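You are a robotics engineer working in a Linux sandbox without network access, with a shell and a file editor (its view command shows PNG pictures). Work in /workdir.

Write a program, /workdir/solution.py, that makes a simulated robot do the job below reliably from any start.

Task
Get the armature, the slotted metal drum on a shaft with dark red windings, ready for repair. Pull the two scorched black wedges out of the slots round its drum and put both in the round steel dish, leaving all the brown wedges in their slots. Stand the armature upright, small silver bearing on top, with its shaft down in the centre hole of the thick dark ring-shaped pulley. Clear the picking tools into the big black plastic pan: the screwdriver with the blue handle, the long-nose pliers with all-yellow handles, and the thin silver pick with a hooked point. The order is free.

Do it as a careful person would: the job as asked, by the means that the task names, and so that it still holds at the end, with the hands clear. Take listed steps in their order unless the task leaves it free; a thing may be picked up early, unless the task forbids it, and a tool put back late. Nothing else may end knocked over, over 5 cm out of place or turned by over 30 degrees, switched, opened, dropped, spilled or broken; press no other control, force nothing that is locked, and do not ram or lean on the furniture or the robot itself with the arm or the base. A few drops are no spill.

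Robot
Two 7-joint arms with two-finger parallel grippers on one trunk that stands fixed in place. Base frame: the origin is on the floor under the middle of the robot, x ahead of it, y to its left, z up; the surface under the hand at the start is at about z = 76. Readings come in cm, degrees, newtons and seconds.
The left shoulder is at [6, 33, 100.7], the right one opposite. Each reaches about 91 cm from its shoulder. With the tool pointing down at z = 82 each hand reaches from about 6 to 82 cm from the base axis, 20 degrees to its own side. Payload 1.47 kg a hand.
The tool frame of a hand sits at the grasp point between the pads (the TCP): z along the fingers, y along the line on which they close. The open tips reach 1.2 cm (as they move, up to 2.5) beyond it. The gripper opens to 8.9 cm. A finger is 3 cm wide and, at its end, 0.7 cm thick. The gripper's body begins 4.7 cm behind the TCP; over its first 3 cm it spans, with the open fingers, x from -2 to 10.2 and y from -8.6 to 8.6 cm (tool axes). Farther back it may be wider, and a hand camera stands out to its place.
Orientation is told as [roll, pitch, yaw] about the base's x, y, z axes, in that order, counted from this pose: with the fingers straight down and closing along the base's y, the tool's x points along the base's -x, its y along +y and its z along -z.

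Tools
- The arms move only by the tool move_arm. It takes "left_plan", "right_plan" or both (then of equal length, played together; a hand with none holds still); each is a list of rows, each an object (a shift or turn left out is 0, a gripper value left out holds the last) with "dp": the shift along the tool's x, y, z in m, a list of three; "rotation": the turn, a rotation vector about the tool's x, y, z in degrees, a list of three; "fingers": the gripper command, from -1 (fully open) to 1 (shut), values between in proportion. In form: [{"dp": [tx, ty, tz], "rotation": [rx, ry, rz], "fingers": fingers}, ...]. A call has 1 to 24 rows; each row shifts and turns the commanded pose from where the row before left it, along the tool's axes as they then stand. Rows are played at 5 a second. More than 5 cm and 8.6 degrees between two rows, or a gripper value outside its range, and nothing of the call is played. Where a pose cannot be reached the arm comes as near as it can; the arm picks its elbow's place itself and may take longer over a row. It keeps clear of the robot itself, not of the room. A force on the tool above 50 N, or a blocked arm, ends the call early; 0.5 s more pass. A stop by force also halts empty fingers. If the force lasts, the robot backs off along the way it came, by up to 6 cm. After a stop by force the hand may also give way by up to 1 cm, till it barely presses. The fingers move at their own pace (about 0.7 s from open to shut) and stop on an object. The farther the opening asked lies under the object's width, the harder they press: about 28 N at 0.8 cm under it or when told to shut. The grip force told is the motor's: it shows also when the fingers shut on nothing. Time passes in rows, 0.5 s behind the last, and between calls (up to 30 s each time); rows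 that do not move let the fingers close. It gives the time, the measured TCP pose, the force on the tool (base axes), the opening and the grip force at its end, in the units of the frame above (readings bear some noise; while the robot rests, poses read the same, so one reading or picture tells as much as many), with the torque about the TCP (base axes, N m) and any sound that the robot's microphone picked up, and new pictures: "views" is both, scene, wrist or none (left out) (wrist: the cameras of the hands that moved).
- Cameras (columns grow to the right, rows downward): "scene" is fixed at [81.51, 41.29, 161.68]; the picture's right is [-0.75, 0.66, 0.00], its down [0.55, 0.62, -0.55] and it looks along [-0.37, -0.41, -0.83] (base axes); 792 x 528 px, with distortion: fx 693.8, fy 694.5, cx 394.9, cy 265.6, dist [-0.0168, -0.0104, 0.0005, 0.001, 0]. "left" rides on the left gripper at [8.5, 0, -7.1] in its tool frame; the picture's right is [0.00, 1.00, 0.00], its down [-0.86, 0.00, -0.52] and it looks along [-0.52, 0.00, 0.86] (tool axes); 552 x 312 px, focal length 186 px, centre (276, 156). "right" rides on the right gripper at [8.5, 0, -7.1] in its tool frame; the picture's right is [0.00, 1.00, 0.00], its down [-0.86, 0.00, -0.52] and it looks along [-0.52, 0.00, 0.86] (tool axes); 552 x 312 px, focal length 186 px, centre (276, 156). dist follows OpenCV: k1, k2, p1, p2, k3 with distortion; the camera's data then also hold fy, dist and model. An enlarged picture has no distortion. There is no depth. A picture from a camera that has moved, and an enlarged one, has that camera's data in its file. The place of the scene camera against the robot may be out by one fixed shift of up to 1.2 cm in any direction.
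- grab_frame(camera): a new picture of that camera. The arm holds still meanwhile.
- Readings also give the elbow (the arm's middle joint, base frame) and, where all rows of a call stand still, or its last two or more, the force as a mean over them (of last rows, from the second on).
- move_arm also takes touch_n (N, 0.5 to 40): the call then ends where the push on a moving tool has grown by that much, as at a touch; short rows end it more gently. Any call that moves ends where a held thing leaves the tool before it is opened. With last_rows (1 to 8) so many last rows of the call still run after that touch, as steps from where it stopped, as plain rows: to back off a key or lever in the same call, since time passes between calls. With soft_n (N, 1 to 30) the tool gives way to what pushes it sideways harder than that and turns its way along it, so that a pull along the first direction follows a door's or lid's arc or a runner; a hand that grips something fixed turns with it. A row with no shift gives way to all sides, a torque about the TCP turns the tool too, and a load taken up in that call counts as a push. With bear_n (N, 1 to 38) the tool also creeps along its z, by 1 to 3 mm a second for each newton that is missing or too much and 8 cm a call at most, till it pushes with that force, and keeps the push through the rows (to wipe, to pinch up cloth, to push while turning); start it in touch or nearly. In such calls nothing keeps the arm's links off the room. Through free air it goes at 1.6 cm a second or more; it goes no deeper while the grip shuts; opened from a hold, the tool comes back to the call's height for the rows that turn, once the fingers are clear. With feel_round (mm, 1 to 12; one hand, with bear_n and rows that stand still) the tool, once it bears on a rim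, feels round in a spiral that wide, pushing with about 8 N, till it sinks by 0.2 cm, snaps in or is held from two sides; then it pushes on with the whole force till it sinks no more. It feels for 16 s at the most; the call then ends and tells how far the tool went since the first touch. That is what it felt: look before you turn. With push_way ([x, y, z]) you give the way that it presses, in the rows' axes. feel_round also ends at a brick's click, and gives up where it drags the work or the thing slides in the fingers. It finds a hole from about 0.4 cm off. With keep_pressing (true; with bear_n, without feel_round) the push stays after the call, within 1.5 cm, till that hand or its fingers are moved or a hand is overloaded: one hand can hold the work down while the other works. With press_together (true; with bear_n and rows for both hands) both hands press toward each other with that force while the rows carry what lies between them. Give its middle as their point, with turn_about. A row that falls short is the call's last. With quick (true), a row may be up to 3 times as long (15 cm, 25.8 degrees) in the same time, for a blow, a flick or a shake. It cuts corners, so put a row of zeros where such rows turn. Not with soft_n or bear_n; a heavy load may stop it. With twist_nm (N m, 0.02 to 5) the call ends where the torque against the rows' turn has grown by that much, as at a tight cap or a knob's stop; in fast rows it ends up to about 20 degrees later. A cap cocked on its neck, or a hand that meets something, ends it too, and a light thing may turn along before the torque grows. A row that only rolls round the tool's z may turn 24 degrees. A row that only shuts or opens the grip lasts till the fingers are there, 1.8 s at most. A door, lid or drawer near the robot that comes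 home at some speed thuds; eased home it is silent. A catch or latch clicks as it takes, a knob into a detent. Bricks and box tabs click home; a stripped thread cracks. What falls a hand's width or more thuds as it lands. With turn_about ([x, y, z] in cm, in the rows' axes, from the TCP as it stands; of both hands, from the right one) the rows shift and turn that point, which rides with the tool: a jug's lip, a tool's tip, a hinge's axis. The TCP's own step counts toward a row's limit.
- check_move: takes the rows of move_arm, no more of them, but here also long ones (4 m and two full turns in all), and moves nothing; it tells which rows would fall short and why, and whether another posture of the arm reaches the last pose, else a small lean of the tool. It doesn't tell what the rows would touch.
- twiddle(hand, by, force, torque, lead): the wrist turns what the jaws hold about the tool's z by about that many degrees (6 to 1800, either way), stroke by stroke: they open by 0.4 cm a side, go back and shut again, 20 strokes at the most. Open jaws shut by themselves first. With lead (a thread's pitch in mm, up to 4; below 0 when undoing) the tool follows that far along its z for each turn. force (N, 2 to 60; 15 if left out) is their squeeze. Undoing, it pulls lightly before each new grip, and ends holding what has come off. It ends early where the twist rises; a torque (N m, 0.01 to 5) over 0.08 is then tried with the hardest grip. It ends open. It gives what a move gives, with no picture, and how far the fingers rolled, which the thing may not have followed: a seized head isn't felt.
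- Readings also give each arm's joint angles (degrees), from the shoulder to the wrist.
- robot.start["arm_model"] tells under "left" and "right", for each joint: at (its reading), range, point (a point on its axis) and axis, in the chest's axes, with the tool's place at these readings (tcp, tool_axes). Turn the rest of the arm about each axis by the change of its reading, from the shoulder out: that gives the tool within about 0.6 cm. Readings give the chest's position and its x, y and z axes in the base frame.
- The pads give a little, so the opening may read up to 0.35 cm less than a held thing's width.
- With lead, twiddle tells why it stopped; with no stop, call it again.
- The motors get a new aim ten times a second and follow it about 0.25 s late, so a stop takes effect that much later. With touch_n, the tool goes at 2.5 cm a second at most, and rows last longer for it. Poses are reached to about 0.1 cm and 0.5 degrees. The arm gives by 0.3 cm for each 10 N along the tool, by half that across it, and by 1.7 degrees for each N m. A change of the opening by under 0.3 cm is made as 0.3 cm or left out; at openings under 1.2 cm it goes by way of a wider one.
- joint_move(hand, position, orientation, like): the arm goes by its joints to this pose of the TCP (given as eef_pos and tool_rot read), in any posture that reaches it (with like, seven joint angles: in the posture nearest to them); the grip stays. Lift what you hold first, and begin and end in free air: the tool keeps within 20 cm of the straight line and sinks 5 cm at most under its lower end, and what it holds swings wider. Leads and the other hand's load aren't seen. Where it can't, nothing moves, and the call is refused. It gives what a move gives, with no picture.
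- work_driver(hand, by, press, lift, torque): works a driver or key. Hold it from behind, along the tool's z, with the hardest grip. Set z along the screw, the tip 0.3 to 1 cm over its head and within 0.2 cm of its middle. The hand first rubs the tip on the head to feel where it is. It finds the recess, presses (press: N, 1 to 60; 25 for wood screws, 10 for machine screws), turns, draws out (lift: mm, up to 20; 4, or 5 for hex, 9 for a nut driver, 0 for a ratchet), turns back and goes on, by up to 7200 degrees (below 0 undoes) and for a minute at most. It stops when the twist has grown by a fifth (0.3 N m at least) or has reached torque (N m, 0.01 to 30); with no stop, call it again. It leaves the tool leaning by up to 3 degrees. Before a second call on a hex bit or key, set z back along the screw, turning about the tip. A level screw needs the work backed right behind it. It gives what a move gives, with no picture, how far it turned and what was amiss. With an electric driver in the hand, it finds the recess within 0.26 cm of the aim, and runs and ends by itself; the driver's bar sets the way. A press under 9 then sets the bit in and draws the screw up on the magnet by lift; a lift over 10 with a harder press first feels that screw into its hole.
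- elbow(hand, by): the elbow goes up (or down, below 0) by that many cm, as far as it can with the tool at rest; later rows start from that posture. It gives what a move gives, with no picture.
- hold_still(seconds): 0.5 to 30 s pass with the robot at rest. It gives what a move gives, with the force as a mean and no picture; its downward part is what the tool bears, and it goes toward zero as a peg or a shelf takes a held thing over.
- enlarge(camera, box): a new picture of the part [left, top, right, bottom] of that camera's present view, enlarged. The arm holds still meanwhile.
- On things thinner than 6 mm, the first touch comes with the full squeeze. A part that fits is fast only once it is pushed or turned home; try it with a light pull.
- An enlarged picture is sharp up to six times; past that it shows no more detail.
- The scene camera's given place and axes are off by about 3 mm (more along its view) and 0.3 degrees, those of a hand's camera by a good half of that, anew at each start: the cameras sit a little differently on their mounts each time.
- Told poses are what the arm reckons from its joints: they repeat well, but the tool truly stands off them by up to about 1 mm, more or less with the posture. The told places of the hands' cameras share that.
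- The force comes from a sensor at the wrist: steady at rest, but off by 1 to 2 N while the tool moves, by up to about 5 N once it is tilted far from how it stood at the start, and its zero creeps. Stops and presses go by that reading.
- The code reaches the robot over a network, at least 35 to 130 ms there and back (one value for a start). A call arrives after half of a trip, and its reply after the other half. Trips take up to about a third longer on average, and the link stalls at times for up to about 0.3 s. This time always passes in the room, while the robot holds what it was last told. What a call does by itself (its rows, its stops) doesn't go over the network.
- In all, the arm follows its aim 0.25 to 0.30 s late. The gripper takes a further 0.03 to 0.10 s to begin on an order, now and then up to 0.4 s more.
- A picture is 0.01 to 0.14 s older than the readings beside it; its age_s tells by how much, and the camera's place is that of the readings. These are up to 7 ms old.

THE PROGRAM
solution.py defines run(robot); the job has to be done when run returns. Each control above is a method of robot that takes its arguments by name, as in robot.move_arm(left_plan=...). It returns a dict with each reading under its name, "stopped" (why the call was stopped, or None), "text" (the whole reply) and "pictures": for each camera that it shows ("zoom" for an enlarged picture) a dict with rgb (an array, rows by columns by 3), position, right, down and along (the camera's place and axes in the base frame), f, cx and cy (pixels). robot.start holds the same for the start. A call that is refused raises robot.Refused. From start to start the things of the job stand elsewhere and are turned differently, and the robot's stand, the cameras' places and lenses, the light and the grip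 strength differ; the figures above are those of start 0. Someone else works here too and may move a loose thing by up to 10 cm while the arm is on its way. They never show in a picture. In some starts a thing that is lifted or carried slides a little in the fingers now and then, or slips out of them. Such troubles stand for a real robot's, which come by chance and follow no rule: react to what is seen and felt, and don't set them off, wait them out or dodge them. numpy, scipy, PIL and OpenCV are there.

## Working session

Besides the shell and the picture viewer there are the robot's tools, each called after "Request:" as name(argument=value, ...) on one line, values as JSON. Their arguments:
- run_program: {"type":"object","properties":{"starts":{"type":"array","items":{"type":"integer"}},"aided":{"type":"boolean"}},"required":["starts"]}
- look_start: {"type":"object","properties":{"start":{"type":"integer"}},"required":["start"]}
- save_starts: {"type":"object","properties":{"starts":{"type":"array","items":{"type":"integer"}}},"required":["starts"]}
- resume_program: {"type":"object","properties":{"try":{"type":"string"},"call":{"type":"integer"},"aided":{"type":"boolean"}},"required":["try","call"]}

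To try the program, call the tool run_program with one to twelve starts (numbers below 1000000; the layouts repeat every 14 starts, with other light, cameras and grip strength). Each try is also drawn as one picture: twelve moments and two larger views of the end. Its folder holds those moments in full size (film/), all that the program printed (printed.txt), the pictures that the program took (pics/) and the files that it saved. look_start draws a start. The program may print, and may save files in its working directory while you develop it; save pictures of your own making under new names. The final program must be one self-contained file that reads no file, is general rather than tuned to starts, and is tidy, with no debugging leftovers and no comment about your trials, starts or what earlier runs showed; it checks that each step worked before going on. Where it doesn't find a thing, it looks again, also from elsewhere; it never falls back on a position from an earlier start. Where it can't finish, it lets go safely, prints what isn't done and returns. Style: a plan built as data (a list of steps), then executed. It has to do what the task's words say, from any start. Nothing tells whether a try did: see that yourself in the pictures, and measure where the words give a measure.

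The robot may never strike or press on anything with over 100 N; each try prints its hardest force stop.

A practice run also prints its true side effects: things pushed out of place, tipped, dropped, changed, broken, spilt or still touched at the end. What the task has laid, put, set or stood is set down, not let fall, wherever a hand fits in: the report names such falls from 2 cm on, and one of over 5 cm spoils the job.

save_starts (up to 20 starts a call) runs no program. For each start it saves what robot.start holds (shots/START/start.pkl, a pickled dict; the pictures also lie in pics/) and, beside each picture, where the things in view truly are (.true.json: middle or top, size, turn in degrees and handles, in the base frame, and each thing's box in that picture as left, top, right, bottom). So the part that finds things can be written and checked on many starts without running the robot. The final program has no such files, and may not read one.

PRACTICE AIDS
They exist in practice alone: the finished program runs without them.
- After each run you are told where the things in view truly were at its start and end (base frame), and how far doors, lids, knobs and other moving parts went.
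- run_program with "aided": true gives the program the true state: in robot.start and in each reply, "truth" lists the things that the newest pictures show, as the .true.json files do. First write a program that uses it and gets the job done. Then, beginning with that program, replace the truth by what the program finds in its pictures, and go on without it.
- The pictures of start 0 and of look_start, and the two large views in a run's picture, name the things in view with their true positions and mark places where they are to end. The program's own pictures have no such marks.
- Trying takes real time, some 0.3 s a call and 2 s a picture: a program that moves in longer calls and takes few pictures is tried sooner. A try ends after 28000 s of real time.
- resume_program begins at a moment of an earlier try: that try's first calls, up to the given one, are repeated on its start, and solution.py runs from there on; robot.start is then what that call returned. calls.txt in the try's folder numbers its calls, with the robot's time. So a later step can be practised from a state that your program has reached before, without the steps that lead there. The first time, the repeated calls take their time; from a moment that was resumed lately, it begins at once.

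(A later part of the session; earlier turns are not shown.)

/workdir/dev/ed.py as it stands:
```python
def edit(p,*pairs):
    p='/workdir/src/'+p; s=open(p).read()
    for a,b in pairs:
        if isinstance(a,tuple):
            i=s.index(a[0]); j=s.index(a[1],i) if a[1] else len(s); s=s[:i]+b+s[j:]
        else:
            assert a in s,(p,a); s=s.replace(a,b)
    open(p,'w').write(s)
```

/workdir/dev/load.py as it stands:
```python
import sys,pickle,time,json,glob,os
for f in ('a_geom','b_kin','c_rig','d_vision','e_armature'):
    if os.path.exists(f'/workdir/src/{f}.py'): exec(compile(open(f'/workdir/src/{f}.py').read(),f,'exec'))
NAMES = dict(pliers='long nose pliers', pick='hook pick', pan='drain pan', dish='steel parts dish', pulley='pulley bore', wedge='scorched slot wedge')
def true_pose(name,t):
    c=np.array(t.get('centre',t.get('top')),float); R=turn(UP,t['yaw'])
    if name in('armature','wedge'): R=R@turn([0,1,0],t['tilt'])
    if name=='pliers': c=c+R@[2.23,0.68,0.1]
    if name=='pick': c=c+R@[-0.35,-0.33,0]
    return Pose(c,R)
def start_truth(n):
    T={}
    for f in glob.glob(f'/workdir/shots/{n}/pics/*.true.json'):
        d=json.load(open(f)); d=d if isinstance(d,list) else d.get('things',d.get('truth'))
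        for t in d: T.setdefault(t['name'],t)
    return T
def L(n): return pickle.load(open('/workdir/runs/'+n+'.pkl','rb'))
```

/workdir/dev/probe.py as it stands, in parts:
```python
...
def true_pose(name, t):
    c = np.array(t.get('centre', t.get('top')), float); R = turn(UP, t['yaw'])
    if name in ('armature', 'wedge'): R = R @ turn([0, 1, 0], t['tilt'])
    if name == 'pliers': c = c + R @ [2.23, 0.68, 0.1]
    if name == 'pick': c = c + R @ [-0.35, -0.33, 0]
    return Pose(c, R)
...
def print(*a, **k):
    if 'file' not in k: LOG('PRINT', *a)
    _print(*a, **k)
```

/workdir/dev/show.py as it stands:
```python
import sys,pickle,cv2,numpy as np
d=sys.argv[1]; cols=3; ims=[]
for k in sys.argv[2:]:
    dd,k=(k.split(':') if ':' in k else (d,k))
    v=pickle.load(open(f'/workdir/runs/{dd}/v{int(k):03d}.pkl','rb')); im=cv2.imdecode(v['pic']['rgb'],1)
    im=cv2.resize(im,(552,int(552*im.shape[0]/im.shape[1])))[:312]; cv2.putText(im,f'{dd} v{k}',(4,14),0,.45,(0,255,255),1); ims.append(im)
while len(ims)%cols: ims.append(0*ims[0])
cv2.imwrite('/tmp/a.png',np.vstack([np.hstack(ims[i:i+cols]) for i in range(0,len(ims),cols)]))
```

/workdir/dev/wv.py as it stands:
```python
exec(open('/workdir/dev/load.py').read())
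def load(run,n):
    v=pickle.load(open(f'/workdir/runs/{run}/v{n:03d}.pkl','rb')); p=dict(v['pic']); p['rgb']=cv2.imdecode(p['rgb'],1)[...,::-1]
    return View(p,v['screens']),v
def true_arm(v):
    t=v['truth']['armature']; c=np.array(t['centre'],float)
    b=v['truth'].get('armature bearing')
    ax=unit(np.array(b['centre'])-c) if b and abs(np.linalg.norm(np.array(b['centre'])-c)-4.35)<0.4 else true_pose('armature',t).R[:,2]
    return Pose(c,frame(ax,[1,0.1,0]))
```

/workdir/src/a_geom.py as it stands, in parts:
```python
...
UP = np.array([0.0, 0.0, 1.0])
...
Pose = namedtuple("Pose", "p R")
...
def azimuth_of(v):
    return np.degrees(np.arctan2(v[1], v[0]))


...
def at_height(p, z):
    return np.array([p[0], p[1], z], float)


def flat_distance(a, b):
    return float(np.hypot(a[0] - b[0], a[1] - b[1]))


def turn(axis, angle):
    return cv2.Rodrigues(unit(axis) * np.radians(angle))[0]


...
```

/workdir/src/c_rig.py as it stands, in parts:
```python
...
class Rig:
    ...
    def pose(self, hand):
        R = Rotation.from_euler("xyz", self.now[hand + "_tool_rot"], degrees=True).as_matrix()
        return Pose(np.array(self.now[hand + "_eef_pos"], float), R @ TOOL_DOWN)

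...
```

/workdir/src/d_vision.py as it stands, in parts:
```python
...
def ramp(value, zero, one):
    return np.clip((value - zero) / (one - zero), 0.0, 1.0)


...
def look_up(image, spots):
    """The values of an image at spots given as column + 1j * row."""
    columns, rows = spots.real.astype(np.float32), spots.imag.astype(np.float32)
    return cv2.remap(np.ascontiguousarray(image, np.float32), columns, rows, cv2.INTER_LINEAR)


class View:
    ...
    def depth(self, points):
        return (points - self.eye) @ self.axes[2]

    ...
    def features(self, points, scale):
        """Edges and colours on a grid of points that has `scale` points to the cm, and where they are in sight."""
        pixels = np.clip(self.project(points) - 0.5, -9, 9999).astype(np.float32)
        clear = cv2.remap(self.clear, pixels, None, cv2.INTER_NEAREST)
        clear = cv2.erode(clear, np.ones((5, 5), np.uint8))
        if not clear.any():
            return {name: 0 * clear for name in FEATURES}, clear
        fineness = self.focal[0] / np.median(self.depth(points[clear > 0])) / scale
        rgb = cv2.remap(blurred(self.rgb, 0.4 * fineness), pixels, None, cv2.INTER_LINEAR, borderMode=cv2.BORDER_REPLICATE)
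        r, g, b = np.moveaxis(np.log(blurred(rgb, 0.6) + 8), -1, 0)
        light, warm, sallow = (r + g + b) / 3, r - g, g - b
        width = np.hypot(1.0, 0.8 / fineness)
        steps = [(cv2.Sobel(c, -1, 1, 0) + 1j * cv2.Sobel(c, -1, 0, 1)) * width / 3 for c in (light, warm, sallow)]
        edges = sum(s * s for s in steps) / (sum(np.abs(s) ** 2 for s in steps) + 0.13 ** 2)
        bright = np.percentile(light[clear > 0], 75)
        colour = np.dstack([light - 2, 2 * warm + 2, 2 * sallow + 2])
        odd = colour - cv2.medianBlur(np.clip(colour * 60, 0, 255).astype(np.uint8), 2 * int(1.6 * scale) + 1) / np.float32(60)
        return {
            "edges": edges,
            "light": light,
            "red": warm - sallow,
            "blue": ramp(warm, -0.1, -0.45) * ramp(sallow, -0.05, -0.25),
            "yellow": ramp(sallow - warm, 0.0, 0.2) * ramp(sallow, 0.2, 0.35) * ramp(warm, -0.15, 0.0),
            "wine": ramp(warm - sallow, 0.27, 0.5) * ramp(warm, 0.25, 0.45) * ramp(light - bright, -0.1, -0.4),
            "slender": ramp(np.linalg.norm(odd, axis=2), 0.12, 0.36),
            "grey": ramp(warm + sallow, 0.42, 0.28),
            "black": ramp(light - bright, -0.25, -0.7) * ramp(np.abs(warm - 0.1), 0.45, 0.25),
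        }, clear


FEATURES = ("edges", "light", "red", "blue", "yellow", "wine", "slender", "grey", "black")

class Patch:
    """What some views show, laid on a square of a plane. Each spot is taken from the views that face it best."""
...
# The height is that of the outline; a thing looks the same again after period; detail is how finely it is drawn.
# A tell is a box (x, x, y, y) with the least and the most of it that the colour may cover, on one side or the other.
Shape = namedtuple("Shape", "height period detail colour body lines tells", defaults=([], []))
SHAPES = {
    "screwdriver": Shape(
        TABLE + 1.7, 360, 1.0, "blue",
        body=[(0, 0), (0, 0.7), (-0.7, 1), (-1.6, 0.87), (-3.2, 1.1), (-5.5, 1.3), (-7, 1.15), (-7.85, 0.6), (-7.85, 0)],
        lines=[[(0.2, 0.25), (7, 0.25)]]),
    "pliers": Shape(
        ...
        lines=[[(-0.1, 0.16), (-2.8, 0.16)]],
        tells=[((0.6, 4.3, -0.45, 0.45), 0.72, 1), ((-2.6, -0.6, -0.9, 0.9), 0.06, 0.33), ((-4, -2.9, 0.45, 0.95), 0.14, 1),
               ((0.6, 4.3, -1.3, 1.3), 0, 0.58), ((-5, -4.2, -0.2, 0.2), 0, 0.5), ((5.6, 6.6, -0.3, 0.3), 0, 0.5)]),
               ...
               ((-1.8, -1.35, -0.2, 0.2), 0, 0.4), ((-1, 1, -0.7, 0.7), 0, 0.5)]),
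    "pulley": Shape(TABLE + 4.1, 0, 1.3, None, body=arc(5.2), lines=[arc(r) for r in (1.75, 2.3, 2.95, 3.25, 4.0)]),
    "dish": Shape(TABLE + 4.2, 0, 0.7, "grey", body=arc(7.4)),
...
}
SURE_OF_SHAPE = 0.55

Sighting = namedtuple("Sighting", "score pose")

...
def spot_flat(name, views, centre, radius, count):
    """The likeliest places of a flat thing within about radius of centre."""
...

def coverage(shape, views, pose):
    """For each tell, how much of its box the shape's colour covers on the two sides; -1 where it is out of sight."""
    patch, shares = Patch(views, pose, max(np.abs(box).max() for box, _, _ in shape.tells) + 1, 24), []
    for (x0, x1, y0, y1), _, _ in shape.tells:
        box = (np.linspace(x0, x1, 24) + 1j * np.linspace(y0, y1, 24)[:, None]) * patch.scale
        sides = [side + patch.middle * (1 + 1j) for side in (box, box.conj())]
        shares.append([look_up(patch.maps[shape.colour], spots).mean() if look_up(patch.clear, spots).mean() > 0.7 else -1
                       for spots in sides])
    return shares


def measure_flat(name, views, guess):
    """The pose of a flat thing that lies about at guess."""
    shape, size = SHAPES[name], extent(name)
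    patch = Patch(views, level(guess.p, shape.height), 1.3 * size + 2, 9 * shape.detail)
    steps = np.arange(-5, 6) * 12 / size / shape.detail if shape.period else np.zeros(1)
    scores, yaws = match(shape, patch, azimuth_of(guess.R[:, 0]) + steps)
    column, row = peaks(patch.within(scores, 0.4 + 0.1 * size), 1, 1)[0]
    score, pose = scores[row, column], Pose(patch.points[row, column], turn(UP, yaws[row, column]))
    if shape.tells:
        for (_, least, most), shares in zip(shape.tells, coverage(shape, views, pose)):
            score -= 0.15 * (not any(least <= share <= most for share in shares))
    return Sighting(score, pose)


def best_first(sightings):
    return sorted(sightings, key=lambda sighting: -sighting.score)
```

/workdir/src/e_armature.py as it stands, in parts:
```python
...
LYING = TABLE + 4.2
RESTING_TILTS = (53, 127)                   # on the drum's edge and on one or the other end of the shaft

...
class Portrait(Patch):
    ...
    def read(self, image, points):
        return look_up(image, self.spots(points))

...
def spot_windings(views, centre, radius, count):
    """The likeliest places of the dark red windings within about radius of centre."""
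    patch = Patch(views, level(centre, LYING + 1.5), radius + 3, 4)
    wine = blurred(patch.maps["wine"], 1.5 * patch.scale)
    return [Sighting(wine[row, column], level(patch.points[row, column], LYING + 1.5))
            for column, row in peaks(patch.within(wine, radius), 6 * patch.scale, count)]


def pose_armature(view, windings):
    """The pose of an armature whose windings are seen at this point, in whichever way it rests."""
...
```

```bash
cd /workdir; for s in 0 5; do echo == $s; grep -v "^  v.* \(pan\|dish\|pulley\) " runs/012_start$s/log.txt | awk '/both scorched.*nowhere/{c++} c<1||c>4' | cut -c1-140 | head -90; done
```

```text
== 0
SURVEY 0
  v6 armature 0.3 err [19.5, -28.13, -0.16] 101.1
  v8 armature 0.29 err [19.51, -28.14, -0.14] 100.9
  v9 armature 0.14 err [32.47, -34.88, -0.11] 136.7
  v10 armature 0.3 err [2.79, -25.63, -0.06] 96.3
  v11 armature 0.57 err [0.27, 0.11, -0.47] 4.0
  v12 armature_at 0.57 err [0.06, -0.19, -0.29] 3.5
  signs -33:0.12 -16:0.77 2:0.03 21:0.02 38:1.00 true [-17, 35]
ROUTE armature left (None, 45, True, 169) t 61
  v14 armature_at 0.66 err [-0.03, -0.06, -0.08] 1.5
  rest [-0.3, 0.1, -0.2]
  clasp left 7.6
  rest [-0.6, 0.1, -4.7]
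   ~ armature [62.7, 5.2, 80.2] -132.0 -> [63.5, 5.4, 87.1] 36.0 2
  v15 armature_at 0.77 err [-0.01, -0.29, 0.42] 1.3
  lower armature 4.42 of 6.3
   ~ armature [63.6, 5.4, 87.1] 36.0 -> [75.4, 8.1, 82.3] 36.0 0
  v17 armature 0.75 err [0.03, -0.37, 0.12] 1.2
  v18 armature 0.75 err [0.03, -0.39, 0.13] 1.0
  v19 armature_at 0.4 err [-0.15, -0.54, -0.04] 2.4
  signs -46:1.00 -30:0.12 -13:0.05 5:0.89 22:0.11 42:0.24 true [-49, 3]
SURVEY 0
ROUTE pull right (45, 0) t 147
  clasp left 2.68
  v26 armature_at 0.47 err [0.17, -0.25, -0.13] 2.5
  signs -41:0.42 -25:0.10 -6:0.83 11:0.13 29:0.27 43:0.72 true [-59, -3]
  feel right 0.53 z 85.03
  clasp right 0.16
  lower wedge 6.0 of 7.4
  v30 wedge 0.3 err [0.21, 0.03] -85 0.29 0.97 0.00 0.25 0.22
  v30 wedge 0.15 err [-6.68, 0.25] -40 0.84 0.79 0.67 0.50 0.38
  v30 wedge 0.13 err [-6.07, -1.25] -25 0.69 0.66 0.55 0.42 0.27
  v31 armature 0.77 err [-0.01, -0.14, 0.05] 1.5
  v32 armature_at 0.44 err [0.06, -0.51, 0.0] 2.0
  signs -35:0.12 -18:0.12 0:0.03 18:0.08 36:0.15 true [-51]
  v34 armature_at 0.52 err [0.02, -0.38, 0.02] 2.5
  signs -38:0.31 -21:0.09 -3:0.78 15:0.09 32:0.00 true [-1]
ROUTE pull right (54, 0) t 240
  clasp left 2.68
  v36 armature_at 0.51 err [-0.02, -0.03, -0.35] 4.5
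  signs -34:0.23 -17:0.13 0:0.65 19:0.13 36:0.22 true [2]
  feel right 0.57 z 84.89
  clasp right 0.16
  lower wedge 5.92 of 7.4
  v40 wedge 0.68 err [0.29, -0.05] -84 1.00 1.00 0.00 0.24 0.49
  v40 wedge 0.29 err [-6.27, -0.6] 21 0.70 0.63 0.52 0.39 0.27
  v40 wedge 0.15 err [-6.88, 0.9] 6 0.85 0.80 0.70 0.51 0.37
  v42 wedge 0.69 err [0.29, -0.05] -84 1.00 1.00 0.00 0.22 0.49
  v42 wedge 0.28 err [-6.21, -0.66] 21 0.74 0.63 0.55 0.39 0.27
  v42 wedge 0.15 err [-6.88, 0.9] 6 0.84 0.76 0.68 0.50 0.37
  v43 armature 0.75 err [0.08, -0.12, -0.1] 1.5
  v44 armature_at 0.45 err [0.04, -0.28, -0.23] 2.0
  signs -47:0.34 -32:0.12 -14:0.14 4:0.03 22:0.08 40:0.20 true []
  v46 armature_at 0.49 err [0.18, -0.31, -0.14] 3.3
  signs -38:0.35 -21:0.00 -2:0.07 18:0.00 34:0.02 true []
  v48 armature_at 0.61 err [0.18, -0.55, -0.06] 2.2
  signs -46:0.29 -30:0.24 -13:0.24 4:0.01 26:0.10 42:0.04 true []
  v50 armature_at 0.6 err [-0.1, -0.38, -0.01] 3.2
  signs -39:0.13 -21:0.03 -4:0.08 14:0.23 34:0.06 true []
PRINT Setback on the way to 'both scorched wedges lie in the dish': a wedge is nowhere to be seen.
  v97 wedge 0.7 err [0.17, -0.2] -90 1.00 1.00 0.00 0.18 0.48
  v97 wedge 0.28 err [-6.33, -0.7] 21 0.72 0.62 0.51 0.39 0.24
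  v97 wedge 0.14 err [-6.94, 0.74] 6 0.84 0.74 0.65 0.45 0.34
  v98 pick 0.57 err [0.04, -0.44] 0 0.89 0.34 0.16 0.48 0.01 0.00
ROUTE pick right (0, 0, 10, 35) t 562
  v100 pick 0.78 err [-0.22, 0.16] 0 0.88 0.33 0.30 0.40 0.00 0.06
  feel right 0.94 z 79.26
  clasp right 0.88
   ~ hook pick [59.7, 11.9, 76.9] -32.0 -> [28.4, 20.5, 84.5] 3.0 2
  lower pick 7.69 of 8.4
   ~ hook pick [28.4, 20.5, 84.5] 3.0 -> [28.5, 21.6, 76.8] 2.0 0
  v102 pick 0.84 err [0.1, -0.18] 0 0.90 0.22 0.22 0.35 0.00 0.00
  v104 screwdriver 0.87 err [0.0, -0.01] 0 
ROUTE screwdriver right (0, 0, 0, -14) t 613
  v105 screwdriver 0.88 err [-0.22, -0.01] 0 
  feel right 1.87 z 79.97
  clasp right 2.6
   ~ screwdriver [67.0, -15.1, 77.8] 17.0 -> [29.0, 18.0, 85.4] 3.0 0
  lower screwdriver 7.69 of 8.4
   ~ screwdriver [29.0, 18.0, 85.4] 3.0 -> [29.9, 18.4, 77.7] 3.0 0
  v112 screwdriver 0.91 err [0.03, 0.02] 1 
  v114 pliers 0.74 err [0.06, -0.1] 1 
ROUTE pliers right (0, 0, 0, -11) t 673
  v115 pliers 0.85 err [-0.17, -0.1] 1 
  feel right 0.76 z 78.81
  clasp right 4.0
   ~ long nose pliers [69.5, -19.1, 77.0] 14.0 -> [31.0, 13.1, 84.6] 3.0 0
  lower pliers 7.58 of 8.4
   ~ long nose pliers [31.0, 13.1, 84.6] 3.0 -> [30.6, 12.8, 76.9] 2.0 0
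  v117 pliers 0.86 err [0.14, 0.01] 0 
== 5
SURVEY 0
  v6 armature 0.29 err [19.48, -28.65, -0.17] 106.5
  v8 armature 0.29 err [19.44, -28.21, -0.12] 100.5
  v9 armature 0.58 err [0.18, -0.01, -0.39] 2.2
  v10 armature_at 0.6 err [0.19, 0.15, -0.34] 2.4
  signs -34:0.17 -17:0.71 2:0.00 20:0.01 37:0.97 true [-18, 35]
ROUTE armature left (None, 45, True, 168) t 56
  v12 armature_at 0.64 err [0.23, 0.11, -0.19] 2.1
  rest [0.2, 0.1, -0.1]
  clasp left 7.55
  rest [0.1, 0.1, -4.6]
   ~ armature [67.7, 5.2, 80.2] -132.0 -> [68.5, 7.3, 87.5] 36.0 2
  v13 armature_at 0.72 err [0.02, 0.03, 0.01] 3.6
  lower armature 4.88 of 6.3
   ~ armature [68.5, 7.3, 87.5] 36.0 -> [79.9, 8.1, 82.3] 35.0 0
  v15 armature 0.76 err [0.12, 0.01, 0.08] 1.2
  v16 armature 0.77 err [0.09, 0.02, 0.04] 1.1
  v17 armature_at 0.42 err [0.06, -0.22, -0.05] 1.4
  signs -34:0.11 -16:0.12 2:0.87 19:0.11 39:0.08 true [-51, 3]
SURVEY 0
ROUTE pull right (45, 0) t 139
  clasp left 2.28
  v24 armature_at 0.45 err [-0.1, -0.33, -0.26] 6.6
  signs -32:0.25 -16:0.08 3:0.57 21:0.07 38:0.36 true [-52, 1]
  feel right 0.47 z 85.02
  clasp right 0.17
  lower wedge 5.81 of 7.4
  v28 wedge 0.31 err [0.18, -0.13] -82 0.41 0.52 0.00 0.00 0.13
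  v28 wedge 0.18 err [-4.1, -3.57] 41 0.95 0.81 0.84 0.54 0.44
  v28 wedge -0.01 err [5.79, 3.54] -4 1.00 1.00 1.00 1.00 0.63
  v29 armature 0.75 err [0.05, -0.15, -0.03] 1.3
  v30 armature_at 0.43 err [0.03, -0.14, -0.15] 2.1
  signs -32:0.15 -15:0.13 3:0.06 23:0.08 40:0.25 true [-50]
  v32 armature_at 0.51 err [-0.01, 0.14, -0.15] 2.0
  signs -39:0.30 -21:0.08 -2:0.76 14:0.03 33:0.00 true [-4]
ROUTE pull right (45, 0) t 228
  clasp left 2.65
  v34 armature_at 0.51 err [0.19, -0.18, -0.26] 2.3
  signs -34:0.24 -16:0.26 3:0.70 21:0.15 39:0.38 true [3]
  feel right 0.79 z 85.22
  clasp right 0.17
  lower wedge 5.82 of 7.4
  v38 wedge 0.86 err [0.21, -0.16] -87 1.00 1.00 0.00 0.00 0.37
  v38 wedge 0.16 err [-3.4, -3.72] 42 0.97 0.87 0.84 0.58 0.44
  v38 wedge -0.02 err [5.03, -0.96] -48 1.00 1.00 1.00 1.00 0.63
  v40 wedge 0.86 err [0.21, -0.16] -87 1.00 1.00 0.00 0.00 0.37
  v40 wedge -0.03 err [-5.73, 5.17] -48 1.00 1.00 1.00 1.00 0.65
  v40 wedge -0.03 err [5.59, 3.76] -3 1.00 1.00 1.00 1.00 0.65
  v41 armature 0.77 err [0.04, 0.02, 0.1] 1.0
  v42 armature_at 0.4 err [0.08, -0.49, 0.06] 3.5
  signs -37:0.10 -19:0.06 0:0.00 18:0.10 35:0.13 true []
  v44 armature_at 0.51 err [-0.34, -0.07, 0.04] 3.1
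  signs -39:0.30 -22:0.06 -4:0.07 13:0.07 29:0.01 47:0.38 true []
  v46 armature_at 0.6 err [-0.06, 0.17, -0.05] 3.3
  signs -47:0.31 -29:0.29 -13:0.27 7:0.01 25:0.10 42:0.05 true []
  v48 armature_at 0.59 err [0.12, 0.22, -0.07] 3.9
  signs -38:0.25 -21:0.06 -3:0.05 17:0.28 33:0.04 true []
PRINT Setback on the way to 'both scorched wedges lie in the dish': a wedge is nowhere to be seen.
  v95 wedge 0.87 err [0.21, -0.16] -87 1.00 0.99 0.00 0.00 0.36
  v95 wedge 0.36 err [-0.19, 0.2] -87 0.00 1.00 0.00 0.32 0.33
  v95 wedge -0.03 err [2.42, -3.63] -78 1.00 1.00 1.00 0.97 0.65
  v96 pick 0.56 err [0.08, 0.07] 0 0.86 0.35 0.21 0.46 0.01 0.00
ROUTE pick left (0, 0, 10, -45) t 510
  v98 pick 0.77 err [-0.35, 0.25] 0 0.93 0.33 0.30 0.43 0.00 0.15
  feel left 0.93 z 79.25
  clasp left 0.88
   ~ hook pick [64.7, 11.9, 76.9] -32.0 -> [30.3, -5.7, 84.6] -77.0 2
  lower pick 7.81 of 8.4
   ~ hook pick [30.3, -5.7, 84.6] -77.0 -> [30.1, -5.8, 76.8] -76.0 0
  v100 pick 0.8 err [0.01, 0.16] -2 0.90 0.25 0.16 0.46 0.00 0.00
  v102 screwdriver 0.86 err [0.0, 0.1] 0 
ROUTE screwdriver right (0, 0, 0, 86) t 567
  v103 screwdriver 0.86 err [-0.11, -0.12] 0 
  feel right 1.89 z 79.99
  clasp right 2.58
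   ~ screwdriver [72.0, -15.1, 77.8] 17.0 -> [33.1, -4.3, 85.5] 103.0 0
   ~ screwdriver [33.1, -4.3, 85.5] 103.0 -> [33.5, -7.1, 85.5] 104.0 0
   ~ screwdriver [33.5, -7.1, 85.5] 104.0 -> [32.8, -4.4, 85.5] 104.0 0
  lower screwdriver 2.41 of 8.4
   ~ screwdriver [32.8, -4.4, 85.5] 104.0 -> [33.1, -2.1, 77.7] 84.0 45
  v107 screwdriver 0.57 err [-0.6, -7.97] -178 
  v109 pliers 0.79 err [0.06, -0.21] -1 
ROUTE pliers right (0, 0, 0, -88) t 624
  v110 pliers 0.85 err [-0.17, -0.21] -1 
  feel right 0.79 z 78.84
  clasp right 3.94
   ~ long nose pliers [74.5, -19.1, 77.0] 14.0 -> [36.7, -5.3, 84.5] -74.0 0
  lower pliers 7.03 of 8.4
   ~ screwdriver [33.1, -2.1, 77.7] 84.0 -> [32.3, -2.2, 77.7] 93.0 45
   ~ long nose pliers [36.7, -5.3, 84.5] -74.0 -> [37.2, -4.7, 76.9] -76.0 0
```

```bash
cd /workdir; for s in 10 3; do echo == $s; grep -v "^  v.* \(pan\|dish\|pulley\) " runs/012_start$s/log.txt | cut -c1-150 | head -48; done
```

```text
== 10
SURVEY 0
  v6 armature 0.29 err [19.32, -28.44, -0.15] 105.1
  v8 armature 0.29 err [19.29, -28.43, -0.09] 105.5
  v9 armature 0.58 err [-0.01, 0.15, -0.27] 1.8
  v10 armature_at 0.59 err [0.04, 0.13, -0.33] 2.0
  signs -34:0.15 -17:0.79 2:0.02 19:0.01 36:1.00 true [-17, 35]
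ROUTE armature left (None, 45, True, 168) t 60
  v12 armature_at 0.65 err [0.37, 0.1, -0.25] 2.9
  rest [-0.3, 0.0, -0.2]
  clasp left 7.56
  rest [0.2, 0.0, -4.9]
   ~ armature [67.7, 10.2, 80.2] -132.0 -> [68.2, 11.6, 87.6] 35.0 3
  v13 armature_at 0.78 err [-0.05, 0.0, -0.03] 5.5
  STOP stopped in row 9 (left hand): the held thing left the tool; the commanded pose is now the 
PRINT Setback on the way to 'the armature stands upright in the pulley': the armature slipped out of the fingers.
   ~ armature [68.2, 11.6, 87.6] 35.0 -> [80.3, 13.1, 82.3] 33.0 0
  v15 armature 0.73 err [-0.1, 0.1, 0.03] 0.9
  v16 armature 0.73 err [-0.23, 0.07, 0.18] 1.4
  v17 armature_at 0.39 err [-0.02, -0.18, 0.19] 1.6
  signs -40:0.11 -23:0.05 -4:0.83 15:0.08 32:0.18 47:0.67 true [-56, -2]
SURVEY 0
ROUTE pull right (45, 0) t 146
  clasp left 2.28
  v24 armature_at 0.44 err [-0.44, -0.36, -0.04] 8.4
  signs -27:0.27 -11:0.13 6:0.60 24:0.08 41:0.37 true [-51, 2]
  feel right 0.15 z 86.34
  feel right 0.27 z 84.91
  clasp right 0.17
  lower wedge 5.86 of 7.4
  v28 wedge 0.47 err [-0.01, -0.03] -84 0.56 0.64 0.00 0.00 0.13
  v28 wedge 0.18 err [-5.9, -2.31] 15 0.97 0.97 0.82 0.71 0.44
  v28 wedge 0.15 err [-4.13, -3.87] 36 0.88 0.72 0.74 0.41 0.34
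  v32 wedge 0.46 err [0.41, 3.87] 51 0.51 0.46 0.13 0.08 0.14
  v33 wedge 0.57 err [15.85, 1.81] 39 0.69 0.59 0.27 0.00 0.15
PRINT Setback on the way to 'one scorched wedge lies in the dish': no way within reach.
  v37 wedge 0.47 err [-0.01, -0.03] -84 0.55 0.66 0.00 0.00 0.13
  v37 wedge 0.3 err [-4.24, -3.81] 36 0.88 0.66 0.70 0.38 0.32
  v37 wedge 0.18 err [-6.57, -1.37] 6 0.94 0.92 0.74 0.75 0.45
  v41 wedge 0.62 err [0.47, 3.93] 51 0.52 0.52 0.11 0.04 0.14
ROUTE wedge left (0, 0, 18, -96) t 253
  feel left 3.65 z 88.78
PRINT Setback on the way to 'one scorched wedge lies in the dish': the hand met something on its way.
  v43 wedge 0.49 err [-0.07, -0.09] -84 0.73 0.52 0.00 0.00 0.13
  v43 wedge 0.18 err [-6.4, -1.64] 6 0.96 0.92 0.88 0.66 0.44
  v43 wedge 0.16 err [-4.24, -3.81] 36 0.89 0.75 0.69 0.46 0.34
  v47 wedge 0.46 err [0.47, 3.93] 51 0.57 0.46 0.10 0.04 0.15
  v48 wedge 0.6 err [15.85, 1.81] 39 0.76 0.63 0.30 0.00 0.17
PRINT Setback on the way to 'one scorched wedge lies in the dish': no way within reach.
== 3
SURVEY 0
  v6 armature 0.29 err [19.64, -28.32, -0.17] 101.9
  v8 armature 0.29 err [19.63, -28.34, -0.15] 101.9
  v9 armature 0.59 err [0.47, -0.19, -0.28] 2.2
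  v10 armature_at 0.61 err [0.21, 0.05, -0.47] 2.1
  signs -32:0.16 -15:0.77 2:0.00 19:0.02 36:1.00 true [-17, 36]
ROUTE armature right (None, 45, True, 169) t 62
  v12 armature_at 0.66 err [0.15, 0.46, -0.32] 1.5
  feel right 0.15 z 85.75
  rest [-0.1, -0.3, -0.3]
  clasp right 7.56
  rest [0.0, -0.3, -4.9]
  STOP stopped in row 7 (right hand): the held thing left the tool; the commanded pose is now the
PRINT Setback on the way to 'the armature stands upright in the pulley': the armature slipped out of the fingers.
   ~ armature [62.7, -4.8, 80.2] -132.0 -> [62.8, -6.4, 80.3] 152.0 90
  v13 armature 0.29 err [1.34, -0.73, -0.22] 36.1
  v15 armature 0.28 err [1.34, -0.71, -0.21] 36.4
SURVEY 0
  v20 armature 0.29 err [19.54, -26.73, -0.3] 139.2
  v22 armature 0.3 err [19.54, -26.74, -0.31] 139.5
  v23 armature 0.29 err [-1.11, -23.42, 0.01] 49.0
  v25 armature 0.29 err [-1.08, -23.4, -0.03] 49.4
  v26 armature 0.28 err [-0.68, -0.2, 1.85] 88.4
  v28 armature 0.26 err [-0.54, 0.41, -0.14] 138.3
SURVEY 1
  v36 armature 0.28 err [19.7, -26.63, -0.33] 137.9
  v38 armature 0.27 err [19.71, -26.62, -0.24] 137.9
  v39 armature 0.28 err [1.2, -23.87, 1.91] 88.3
  v41 armature 0.28 err [1.2, -23.86, 1.89] 88.4
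  v42 armature 0.3 err [1.37, -0.74, -0.3] 36.2
  v44 armature 0.28 err [1.38, -0.74, -0.25] 36.1
PRINT Setback on the way to 'the armature stands upright in the pulley': the armature is nowhere to be seen.
  v45 armature 0.29 err [19.69, -26.61, -0.28] 137.6
  v47 armature 0.27 err [19.7, -26.57, -0.22] 137.7
  v48 armature 0.28 err [1.19, -23.91, 1.88] 88.5
  v50 armature 0.28 err [1.17, -23.88, 1.93] 88.1
  v51 armature 0.29 err [1.35, -0.76, -0.2] 35.9
  v53 armature 0.28 err [1.36, -0.76, -0.24] 36.0
SURVEY 0
  v58 armature 0.29 err [19.55, -26.72, -0.24] 139.7
  v60 armature 0.29 err [19.56, -26.71, -0.29] 139.3
  v61 armature 0.29 err [-1.17, -23.44, -0.02] 48.8
  v63 armature 0.29 err [-1.16, -23.42, 0.01] 48.8
  v64 armature 0.26 err [-0.68, 0.45, -0.19] 140.9
  v66 armature 0.28 err [-0.6, -0.19, 1.98] 87.4
SURVEY 1
  v74 armature 0.28 err [19.7, -26.59, -0.28] 136.9
  v76 armature 0.27 err [19.7, -26.54, -0.26] 136.9
```

```bash
cd /workdir; grep -n "pan" runs/012_start5/log.txt | sed -n 1,14p | cut -c1-100; python3 dev/show.py 012_start0 30 40 105 012_start5:28 012_start5:104 012_start5:105 012_start10:28 012_start10:33 012_start3:13
```

```text
128:  v97 pan 0.85 err [0.12, -0.24] -2 
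134:  v99 pan 0.78 err [0.34, -0.24] 0 
138:  v101 pan 0.85 err [0.32, 0.08] -2 
145:  v104 pan 0.64 err [0.77, -2.59] -1 
147:  v105 pan 0.61 err [0.1, 0.08] -1 
149:  v106 pan 0.64 err [0.77, -2.81] -1 
153:  v108 pan 0.85 err [0.1, -0.12] 0 
160:  v111 pan 0.63 err [0.32, 0.54] -2 
165:  v113 pan 0.83 err [0.14, -0.22] 0 
```

View /tmp/a.png

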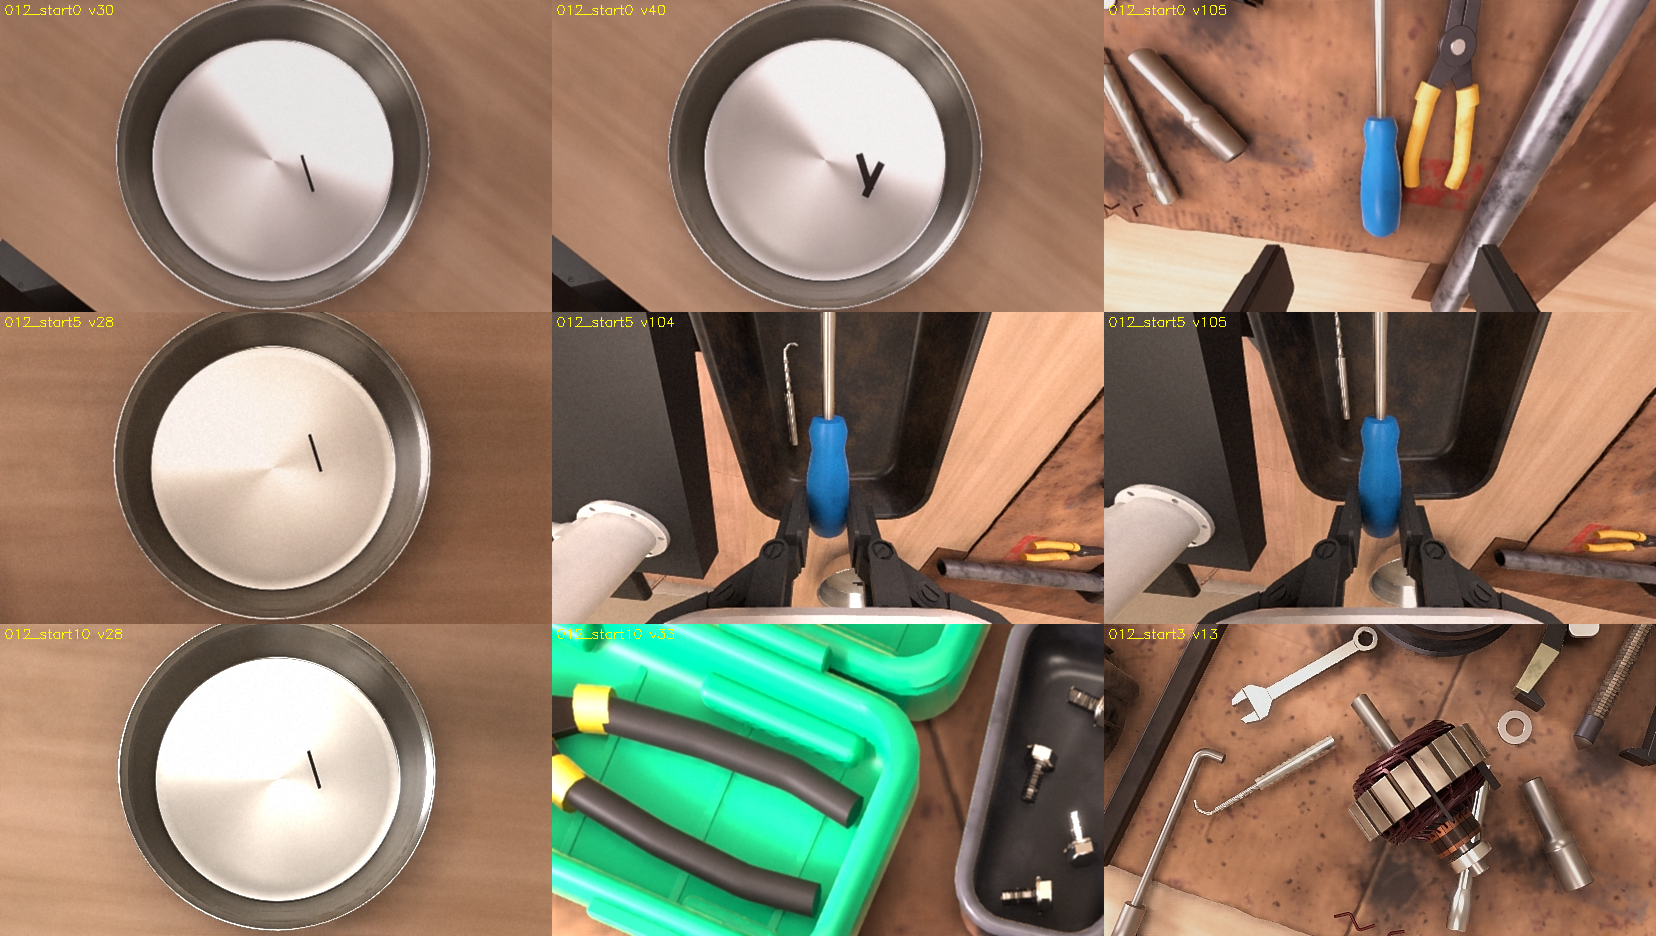

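```bash
cd /workdir; cat > /tmp/e.py <<'E'
exec(open('/workdir/dev/ed.py').read())
edit('d_vision.py',
 ('''            "grey": ramp(''','''            "sooty": ramp(np.linalg.norm(odd, axis=2), 0.2, 0.6) * ramp(odd[..., 0], -0.1, -0.35) * ramp(warm, 0.5, 0.35),
            "grey": ramp('''),('"slender", "grey"','"slender", "sooty", "grey"'),
 ('''# A tell is a box (x, x, y, y) with the least and the most of it that the colour may cover, on one side or the other.''',
  '''# A tell is two boxes (x, x, y, y) and by how much more the colour must cover the first, as drawn or mirrored.'''),
 (('        tells=[((0.6, 4.3, -0.45','    "pulley": Shape'),'''        tells=[((0.6, 4.3, -1, 1), (-2.6, -0.6, -1, 1), 0.12),             # the handle is thicker than the stem
               ((0.6, 4.3, -0.3, 0.3), (5.6, 6.6, -0.3, 0.3), 0.4),        # it ends here
               ((0.6, 4.3, -0.3, 0.3), (0.6, 4.3, 0.75, 1.2), 0.5),        # and is no thicker
               ((-2.6, -0.6, -0.12, 0.12), (-5, -4.2, -0.2, 0.2), 0.25),   # the stem ends there
               ((-4, -2.9, 0.45, 0.95), (-4, -2.9, -0.95, -0.45), 0.09)]),  # in a hook to one side
'''),
 (('def coverage','def measure_flat'),'''def tell_margins(shape, views, pose):
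    """By how much a thing that lies at the pose passes each tell of the shape."""
    patch = Patch(views, pose, max(np.abs(tell[:2]).max() for tell in shape.tells) + 1, 24)

    def cover(x0, x1, y0, y1, mirror):
        box = np.linspace(x0, x1, 24) + 1j * mirror * np.linspace(y0, y1, 24)[:, None]
        spots = box * patch.scale + patch.middle * (1 + 1j)
        return look_up(patch.maps[shape.colour], spots).mean() if look_up(patch.clear, spots).mean() > 0.7 else np.nan

    return [np.nan_to_num([cover(*more, mirror) - cover(*less, mirror) for mirror in (1, -1)]).max() - least
            for more, less, least in shape.tells]


'''),
 (('''        for (_, least, most), shares''','    return Sighting(score, pose)'),'''        score -= 0.17 * sum(margin < 0 for margin in tell_margins(shape, views, pose))
'''),
 ('def best_first','''Sliver = namedtuple("Sliver", "pose length width")


def slivers(view, centre, radius):
    """The small black things within radius of centre, at its height."""
    patch = Patch([view], Pose(centre, np.eye(3)), radius + 2, 24)
    count, labels, stats, _ = cv2.connectedComponentsWithStats((patch.maps["sooty"] > 0.5).astype(np.uint8))
    found = []
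    for label in range(1, count):
        if stats[label, cv2.CC_STAT_AREA] > 0.12 * patch.scale ** 2:
            points = patch.points[labels == label]
            middle = points.mean(axis=0)
            variances, axes = np.linalg.eigh(np.cov(points[:, :2].T))
            width, length = np.sqrt(12 * np.abs(variances))
            if flat_distance(middle, centre) < radius:
                found.append(Sliver(Pose(middle, turn(UP, azimuth_of(axes[:, 1]))), length, width))
    return found


def is_wedge(sliver):
    return abs(sliver.length - WEDGE_LENGTH) < 0.3 and sliver.width < 0.6


def best_first'''),
 ('SURE_OF_SHAPE = 0.55\n','SURE_OF_SHAPE = 0.55\nWEDGE_LENGTH = 2.0\n'))
edit('e_armature.py',
 ('RESTING_TILTS = (53, 127)                   # on the drum\'s edge and on one or the other end of the shaft',
  'RESTING_TILTS = (53, 90, 127)               # on an edge of the drum and an end of the shaft, or on the drum alone'))
E
python3 /tmp/e.py; cat > /tmp/t.py <<'E'
exec(open('/workdir/dev/wv.py').read())
def mid(view,z):
    d=np.array([(276-view.centre[0])/view.focal[0],(156-view.centre[1])/view.focal[1],1])@view.axes; return view.eye+d*(z-view.eye[2])/d[2]
for run,n in [('012_start0',30),('012_start0',40),('012_start5',28),('012_start5',38),('012_start5',95),('012_start10',28)]:
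    view,v=load(run,n); c=at_height(v['truth']['steel parts dish']['centre'],77.5)
    print(run,n,[(s.pose.p[:2].round(1).tolist(),round(s.length,2),round(s.width,2)) for s in slivers(view,c,5.6)],[w['centre'] for w in v['wedges']])
print('mat')
for run,ns in [('009_start0',(13,14,15,16,17,63)),('012_start10',(30,31,32,33,41)),('012_start3',(13,15,23,26)),('012_start0',(6,9,10,11,98,100,104,114))]:
  for n in ns:
    view,v=load(run,n)
    print(run,n,round(view.focal[0]/view.depth(mid(view,76.6))),[(s.pose.p[:2].round(1).tolist(),round(s.length,2),round(s.width,2)) for s in slivers(view,mid(view,76.6),12) if 1.4<s.length<2.7 and s.width<0.8],[w['centre'] for w in v['wedges'] if w['centre'][2]<78])
for run,n in [('012_start0',98),('012_start0',100),('012_start0',102),('012_start5',96),('012_start5',98),('012_start5',100),('012_start3',13)]:
    view,v=load(run,n); s=measure_flat('pick',[view],spot_flat('pick',[view],true_pose('pick',v['truth']['hook pick']).p,2,1)[0].pose); print(run,n,round(s.score,2),np.round(tell_margins(SHAPES['pick'],[view],s.pose),2))
for n in (13,15,26,28):
    view,v=load('012_start3',n); t=time.time(); c=np.array(v['truth']['armature']['centre']); s=pose_armature(view,spot_windings([view],c,5,1)[0].pose.p); print(n,s.score,s.pose.p-c,s.pose.R[:,2],time.time()-t)
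view,v=load('012_start0',6); f=view.rgb[130:180,250:300].reshape(-1,3); l=np.log(f+8); m=(l[:,0]-l[:,1])>0.5; print('red part',np.percentile((l[:,0]-l[:,1])[m],[10,50,90]),np.percentile((l[:,1]-l[:,2])[m],[10,50,90]))
view,v=load('012_start0',11); f=view.rgb[120:190,260:320].reshape(-1,3); l=np.log(f+8); m=(l[:,0]-l[:,1]-l[:,1]+l[:,2])>0.4; print('windings',np.percentile((l[:,0]-l[:,1])[m],[10,50,90]),np.percentile((l[:,1]-l[:,2])[m],[10,50,90]))
E
python3 /tmp/t.py
```

```text
012_start0 30 [([33.5, -13.5], np.float64(1.93), np.float64(0.19)), ([28.7, -7.8], np.float64(9.52), np.float64(1.89))] [[72.0, 6.8, 83.7], [33.3, -13.5, 77.6]]
012_start0 40 [([33.7, -13.9], np.float64(1.97), np.float64(1.14))] [[33.5, -14.2, 77.6], [33.6, -13.6, 77.5]]
012_start5 28 [([46.1, -34.2], np.float64(1.97), np.float64(0.18))] [[76.6, 7.0, 83.7], [46.1, -34.1, 77.6]]
012_start5 38 [([41.6, -27.8], np.float64(10.28), np.float64(2.97)), ([46.3, -34.2], np.float64(1.99), np.float64(0.18)), ([45.5, -34.0], np.float64(1.96), np.float64(0.4))] [[45.4, -33.9, 77.5], [46.3, -34.1, 77.6]]
012_start5 95 [([46.3, -34.2], np.float64(1.98), np.float64(0.18)), ([45.5, -34.0], np.float64(1.97), np.float64(0.4))] [[45.4, -33.9, 77.5], [46.3, -34.1, 77.6]]
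012_start10 28 [([38.7, -25.3], np.float64(12.45), np.float64(4.46)), ([43.7, -30.0], np.float64(1.98), np.float64(0.19))] [[76.7, 12.2, 83.7], [43.8, -30.0, 77.6]]
mat
009_start0 13 17 [([62.9, -5.4], np.float64(2.26), np.float64(0.64)), ([62.8, -0.4], np.float64(1.48), np.float64(0.68)), ([63.0, 1.2], np.float64(1.93), np.float64(0.42)), ([63.7, 7.1], np.float64(2.16), np.float64(0.25)), ([69.0, 11.1], np.float64(1.65), np.float64(0.72)), ([58.5, 15.2], np.float64(1.56), np.float64(0.16))] [[66.2, 1.2, 76.6]]
009_start0 14 18 [([70.6, -0.2], np.float64(1.45), np.float64(0.74)), ([60.9, 1.6], np.float64(1.93), np.float64(0.79)), ([62.3, 2.3], np.float64(1.8), np.float64(0.35)), ([65.4, 7.0], np.float64(2.39), np.float64(0.51)), ([66.8, 6.4], np.float64(1.78), np.float64(0.36)), ([73.9, 6.8], np.float64(2.23), np.float64(0.39)), ([64.2, 7.9], np.float64(1.87), np.float64(0.26)), ([63.1, 8.3], np.float64(1.66), np.float64(0.16)), ([69.3, 9.2], np.float64(1.64), np.float64(0.64)), ([67.3, 10.7], np.float64(2.08), np.float64(0.42))] [[66.2, 1.2, 76.6]]
009_start0 15 37 [([61.8, -4.6], np.float64(1.44), np.float64(0.37)), ([56.9, -1.0], np.float64(1.67), np.float64(0.26)), ([69.2, -0.2], np.float64(1.7), np.float64(0.6)), ([63.6, 0.8], np.float64(1.6), np.float64(0.24)), ([73.2, 1.2], np.float64(2.29), np.float64(0.52)), ([64.3, 2.3], np.float64(1.74), np.float64(0.09)), ([62.4, 3.7], np.float64(1.91), np.float64(0.33)), ([61.3, 4.4], np.float64(1.75), np.float64(0.08)), ([60.5, 5.1], np.float64(2.2), np.float64(0.12)), ([65.3, 5.4], np.float64(2.34), np.float64(0.71)), ([68.7, 5.5], np.float64(1.97), np.float64(0.4))] [[66.2, 1.2, 76.6]]
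009_start0 16 16 [([71.8, -3.7], np.float64(1.48), np.float64(0.47)), ([72.4, 4.3], np.float64(2.25), np.float64(0.29)), ([65.5, 4.5], np.float64(1.47), np.float64(0.23)), ([73.9, 8.9], np.float64(1.99), np.float64(0.76)), ([63.6, 13.6], np.float64(2.57), np.float64(0.46))] [[66.2, 1.2, 76.6]]
009_start0 17 11 [([62.2, -5.1], np.float64(1.62), np.float64(0.24)), ([59.8, -4.0], np.float64(1.81), np.float64(0.33)), ([58.5, -2.6], np.float64(1.9), np.float64(0.56)), ([63.4, -1.4], np.float64(1.67), np.float64(0.18)), ([56.5, -0.6], np.float64(1.69), np.float64(0.19)), ([54.0, 1.9], np.float64(1.48), np.float64(0.22)), ([69.5, 9.2], np.float64(1.66), np.float64(0.57))] [[66.2, 1.2, 76.6]]
009_start0 63 19 [([20.5, 5.7], np.float64(2.05), np.float64(0.21)), ([16.9, 10.5], np.float64(1.51), np.float64(0.19))] [[66.2, 1.2, 76.6]]
012_start10 30 21 [([71.5, 7.2], np.float64(1.5), np.float64(0.75)), ([74.4, 14.3], np.float64(1.4), np.float64(0.57)), ([73.9, 16.4], np.float64(1.55), np.float64(0.63)), ([79.9, 21.8], np.float64(1.89), np.float64(0.41))] [[43.8, -30.0, 77.6]]
012_start10 31 21 [([92.7, 1.6], np.float64(1.52), np.float64(0.46)), ([92.6, 4.1], np.float64(2.44), np.float64(0.62)), ([86.0, 3.7], np.float64(1.59), np.float64(0.27)), ([86.1, 9.2], np.float64(2.65), np.float64(0.22)), ([94.2, 9.2], np.float64(2.41), np.float64(0.27))] [[43.8, -30.0, 77.6]]
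012_start10 32 33 [([77.6, 9.3], np.float64(1.76), np.float64(0.29)), ([74.4, 14.3], np.float64(1.41), np.float64(0.6)), ([81.5, 17.6], np.float64(1.78), np.float64(0.34))] [[43.8, -30.0, 77.6]]
012_start10 33 33 [([88.6, 13.5], np.float64(2.01), np.float64(0.16))] [[43.8, -30.0, 77.6]]
012_start10 41 33 [([77.6, 9.4], np.float64(1.82), np.float64(0.4)), ([74.4, 14.3], np.float64(1.41), np.float64(0.66)), ([81.5, 17.6], np.float64(1.83), np.float64(0.33)), ([77.2, 20.7], np.float64(1.8), np.float64(0.36))] [[43.8, -30.0, 77.6]]
012_start3 13 17 [([67.2, -8.3], np.float64(1.53), np.float64(0.11)), ([65.5, -7.1], np.float64(1.78), np.float64(0.27)), ([62.8, -5.8], np.float64(1.68), np.float64(0.35)), ([60.8, -4.6], np.float64(2.15), np.float64(0.13))] []
012_start3 15 14 [([71.2, -14.5], np.float64(1.54), np.float64(0.26)), ([67.2, -8.4], np.float64(1.48), np.float64(0.13)), ([65.5, -7.0], np.float64(2.02), np.float64(0.29)), ([62.8, -5.7], np.float64(2.49), np.float64(0.58)), ([60.8, -4.6], np.float64(2.06), np.float64(0.11)), ([69.4, 1.2], np.float64(1.49), np.float64(0.71))] []
012_start3 23 14 [([55.3, -34.5], np.float64(2.4), np.float64(0.63)), ([70.9, -28.9], np.float64(2.09), np.float64(0.73)), ([65.0, -27.0], np.float64(1.72), np.float64(0.25)), ([66.2, -27.0], np.float64(1.77), np.float64(0.54)), ([67.0, -26.1], np.float64(1.8), np.float64(0.33))] []
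012_start3 26 14 [([71.0, -14.4], np.float64(1.46), np.float64(0.28)), ([65.7, -12.6], np.float64(1.84), np.float64(0.2)), ([67.2, -7.4], np.float64(1.51), np.float64(0.13)), ([66.7, -6.5], np.float64(2.56), np.float64(0.56)), ([63.8, -6.1], np.float64(2.41), np.float64(0.64)), ([65.5, -6.0], np.float64(2.18), np.float64(0.31)), ([62.8, -4.7], np.float64(1.92), np.float64(0.42)), ([60.7, -3.9], np.float64(1.93), np.float64(0.1)), ([65.8, -1.1], np.float64(1.43), np.float64(0.12)), ([69.4, 1.2], np.float64(1.47), np.float64(0.7))] []
012_start0 6 14 [([85.5, -17.5], np.float64(1.8), np.float64(0.54)), ([74.0, -17.2], np.float64(2.57), np.float64(0.34)), ([78.6, -11.7], np.float64(2.0), np.float64(0.54))] []
012_start0 9 15 [] []
012_start0 10 14 [([59.3, -18.0], np.float64(1.71), np.float64(0.62)), ([74.0, -17.2], np.float64(2.47), np.float64(0.35)), ([65.8, -16.4], np.float64(2.31), np.float64(0.22))] []
012_start0 11 14 [([70.8, -4.1], np.float64(1.47), np.float64(0.24)), ([66.3, 6.8], np.float64(1.52), np.float64(0.24)), ([71.3, 7.4], np.float64(2.22), np.float64(0.33)), ([69.5, 9.3], np.float64(1.43), np.float64(0.55))] []
012_start0 98 19 [] [[33.5, -14.2, 77.6], [33.6, -13.6, 77.5]]
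012_start0 100 19 [([57.3, 21.0], np.float64(1.84), np.float64(0.77)), ([54.8, 22.3], np.float64(2.5), np.float64(0.46))] [[33.5, -14.2, 77.6], [33.6, -13.6, 77.5]]
012_start0 104 13 [([66.1, -16.7], np.float64(1.69), np.float64(0.43)), ([65.5, -16.5], np.float64(2.52), np.float64(0.23)), ([78.9, -15.3], np.float64(1.48), np.float64(0.48))] [[33.5, -14.2, 77.6], [33.6, -13.6, 77.5]]
012_start0 114 13 [([79.6, -21.8], np.float64(1.57), np.float64(0.18)), ([74.3, -17.1], np.float64(1.64), np.float64(0.41)), ([80.4, -9.4], np.float64(2.35), np.float64(0.44))] [[33.5, -14.2, 77.6], [33.6, -13.6, 77.5]]
012_start0 98 0.55 [ 0.18  0.59  0.36  0.72 -0.05]
012_start0 100 0.78 [0.09 0.59 0.44 0.75 0.21]
012_start0 102 0.83 [0.13 0.56 0.46 0.71 0.13]
012_start5 96 0.72 [0.16 0.6  0.39 0.72 0.08]
012_start5 98 0.76 [0.14 0.46 0.43 0.75 0.2 ]
012_start5 100 0.79 [0.14 0.53 0.43 0.62 0.07]
012_start3 13 0.68 [0.1  0.5  0.32 0.74 0.07]
13 0.46162992598182384 [ 0.37518938 -0.22398966 -0.266488  ] [-0.46672486 -0.88429621 -0.01371577] 1.0061092376708984
15 0.46377336208658476 [ 0.3799173  -0.23553775 -0.21083912] [-0.46774182 -0.88381652 -0.00927063] 1.0131819248199463
26 0.4151682471059229 [ 0.44548142  0.06740962 -0.38220613] [-0.46708841 -0.88051066 -0.08080465] 0.9717700481414795
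28 0.4148362499597196 [ 0.4590291   0.07249493 -0.47138767] [-0.46398094 -0.88184743 -0.0840642 ] 0.9278271198272705
red part [0.71386433 0.87637424 0.95649719] [0.16034269 0.21996069 0.28768206]
windings [0.52996202 0.69314718 0.88470387] [-0.07796144  0.          0.09844017]
```

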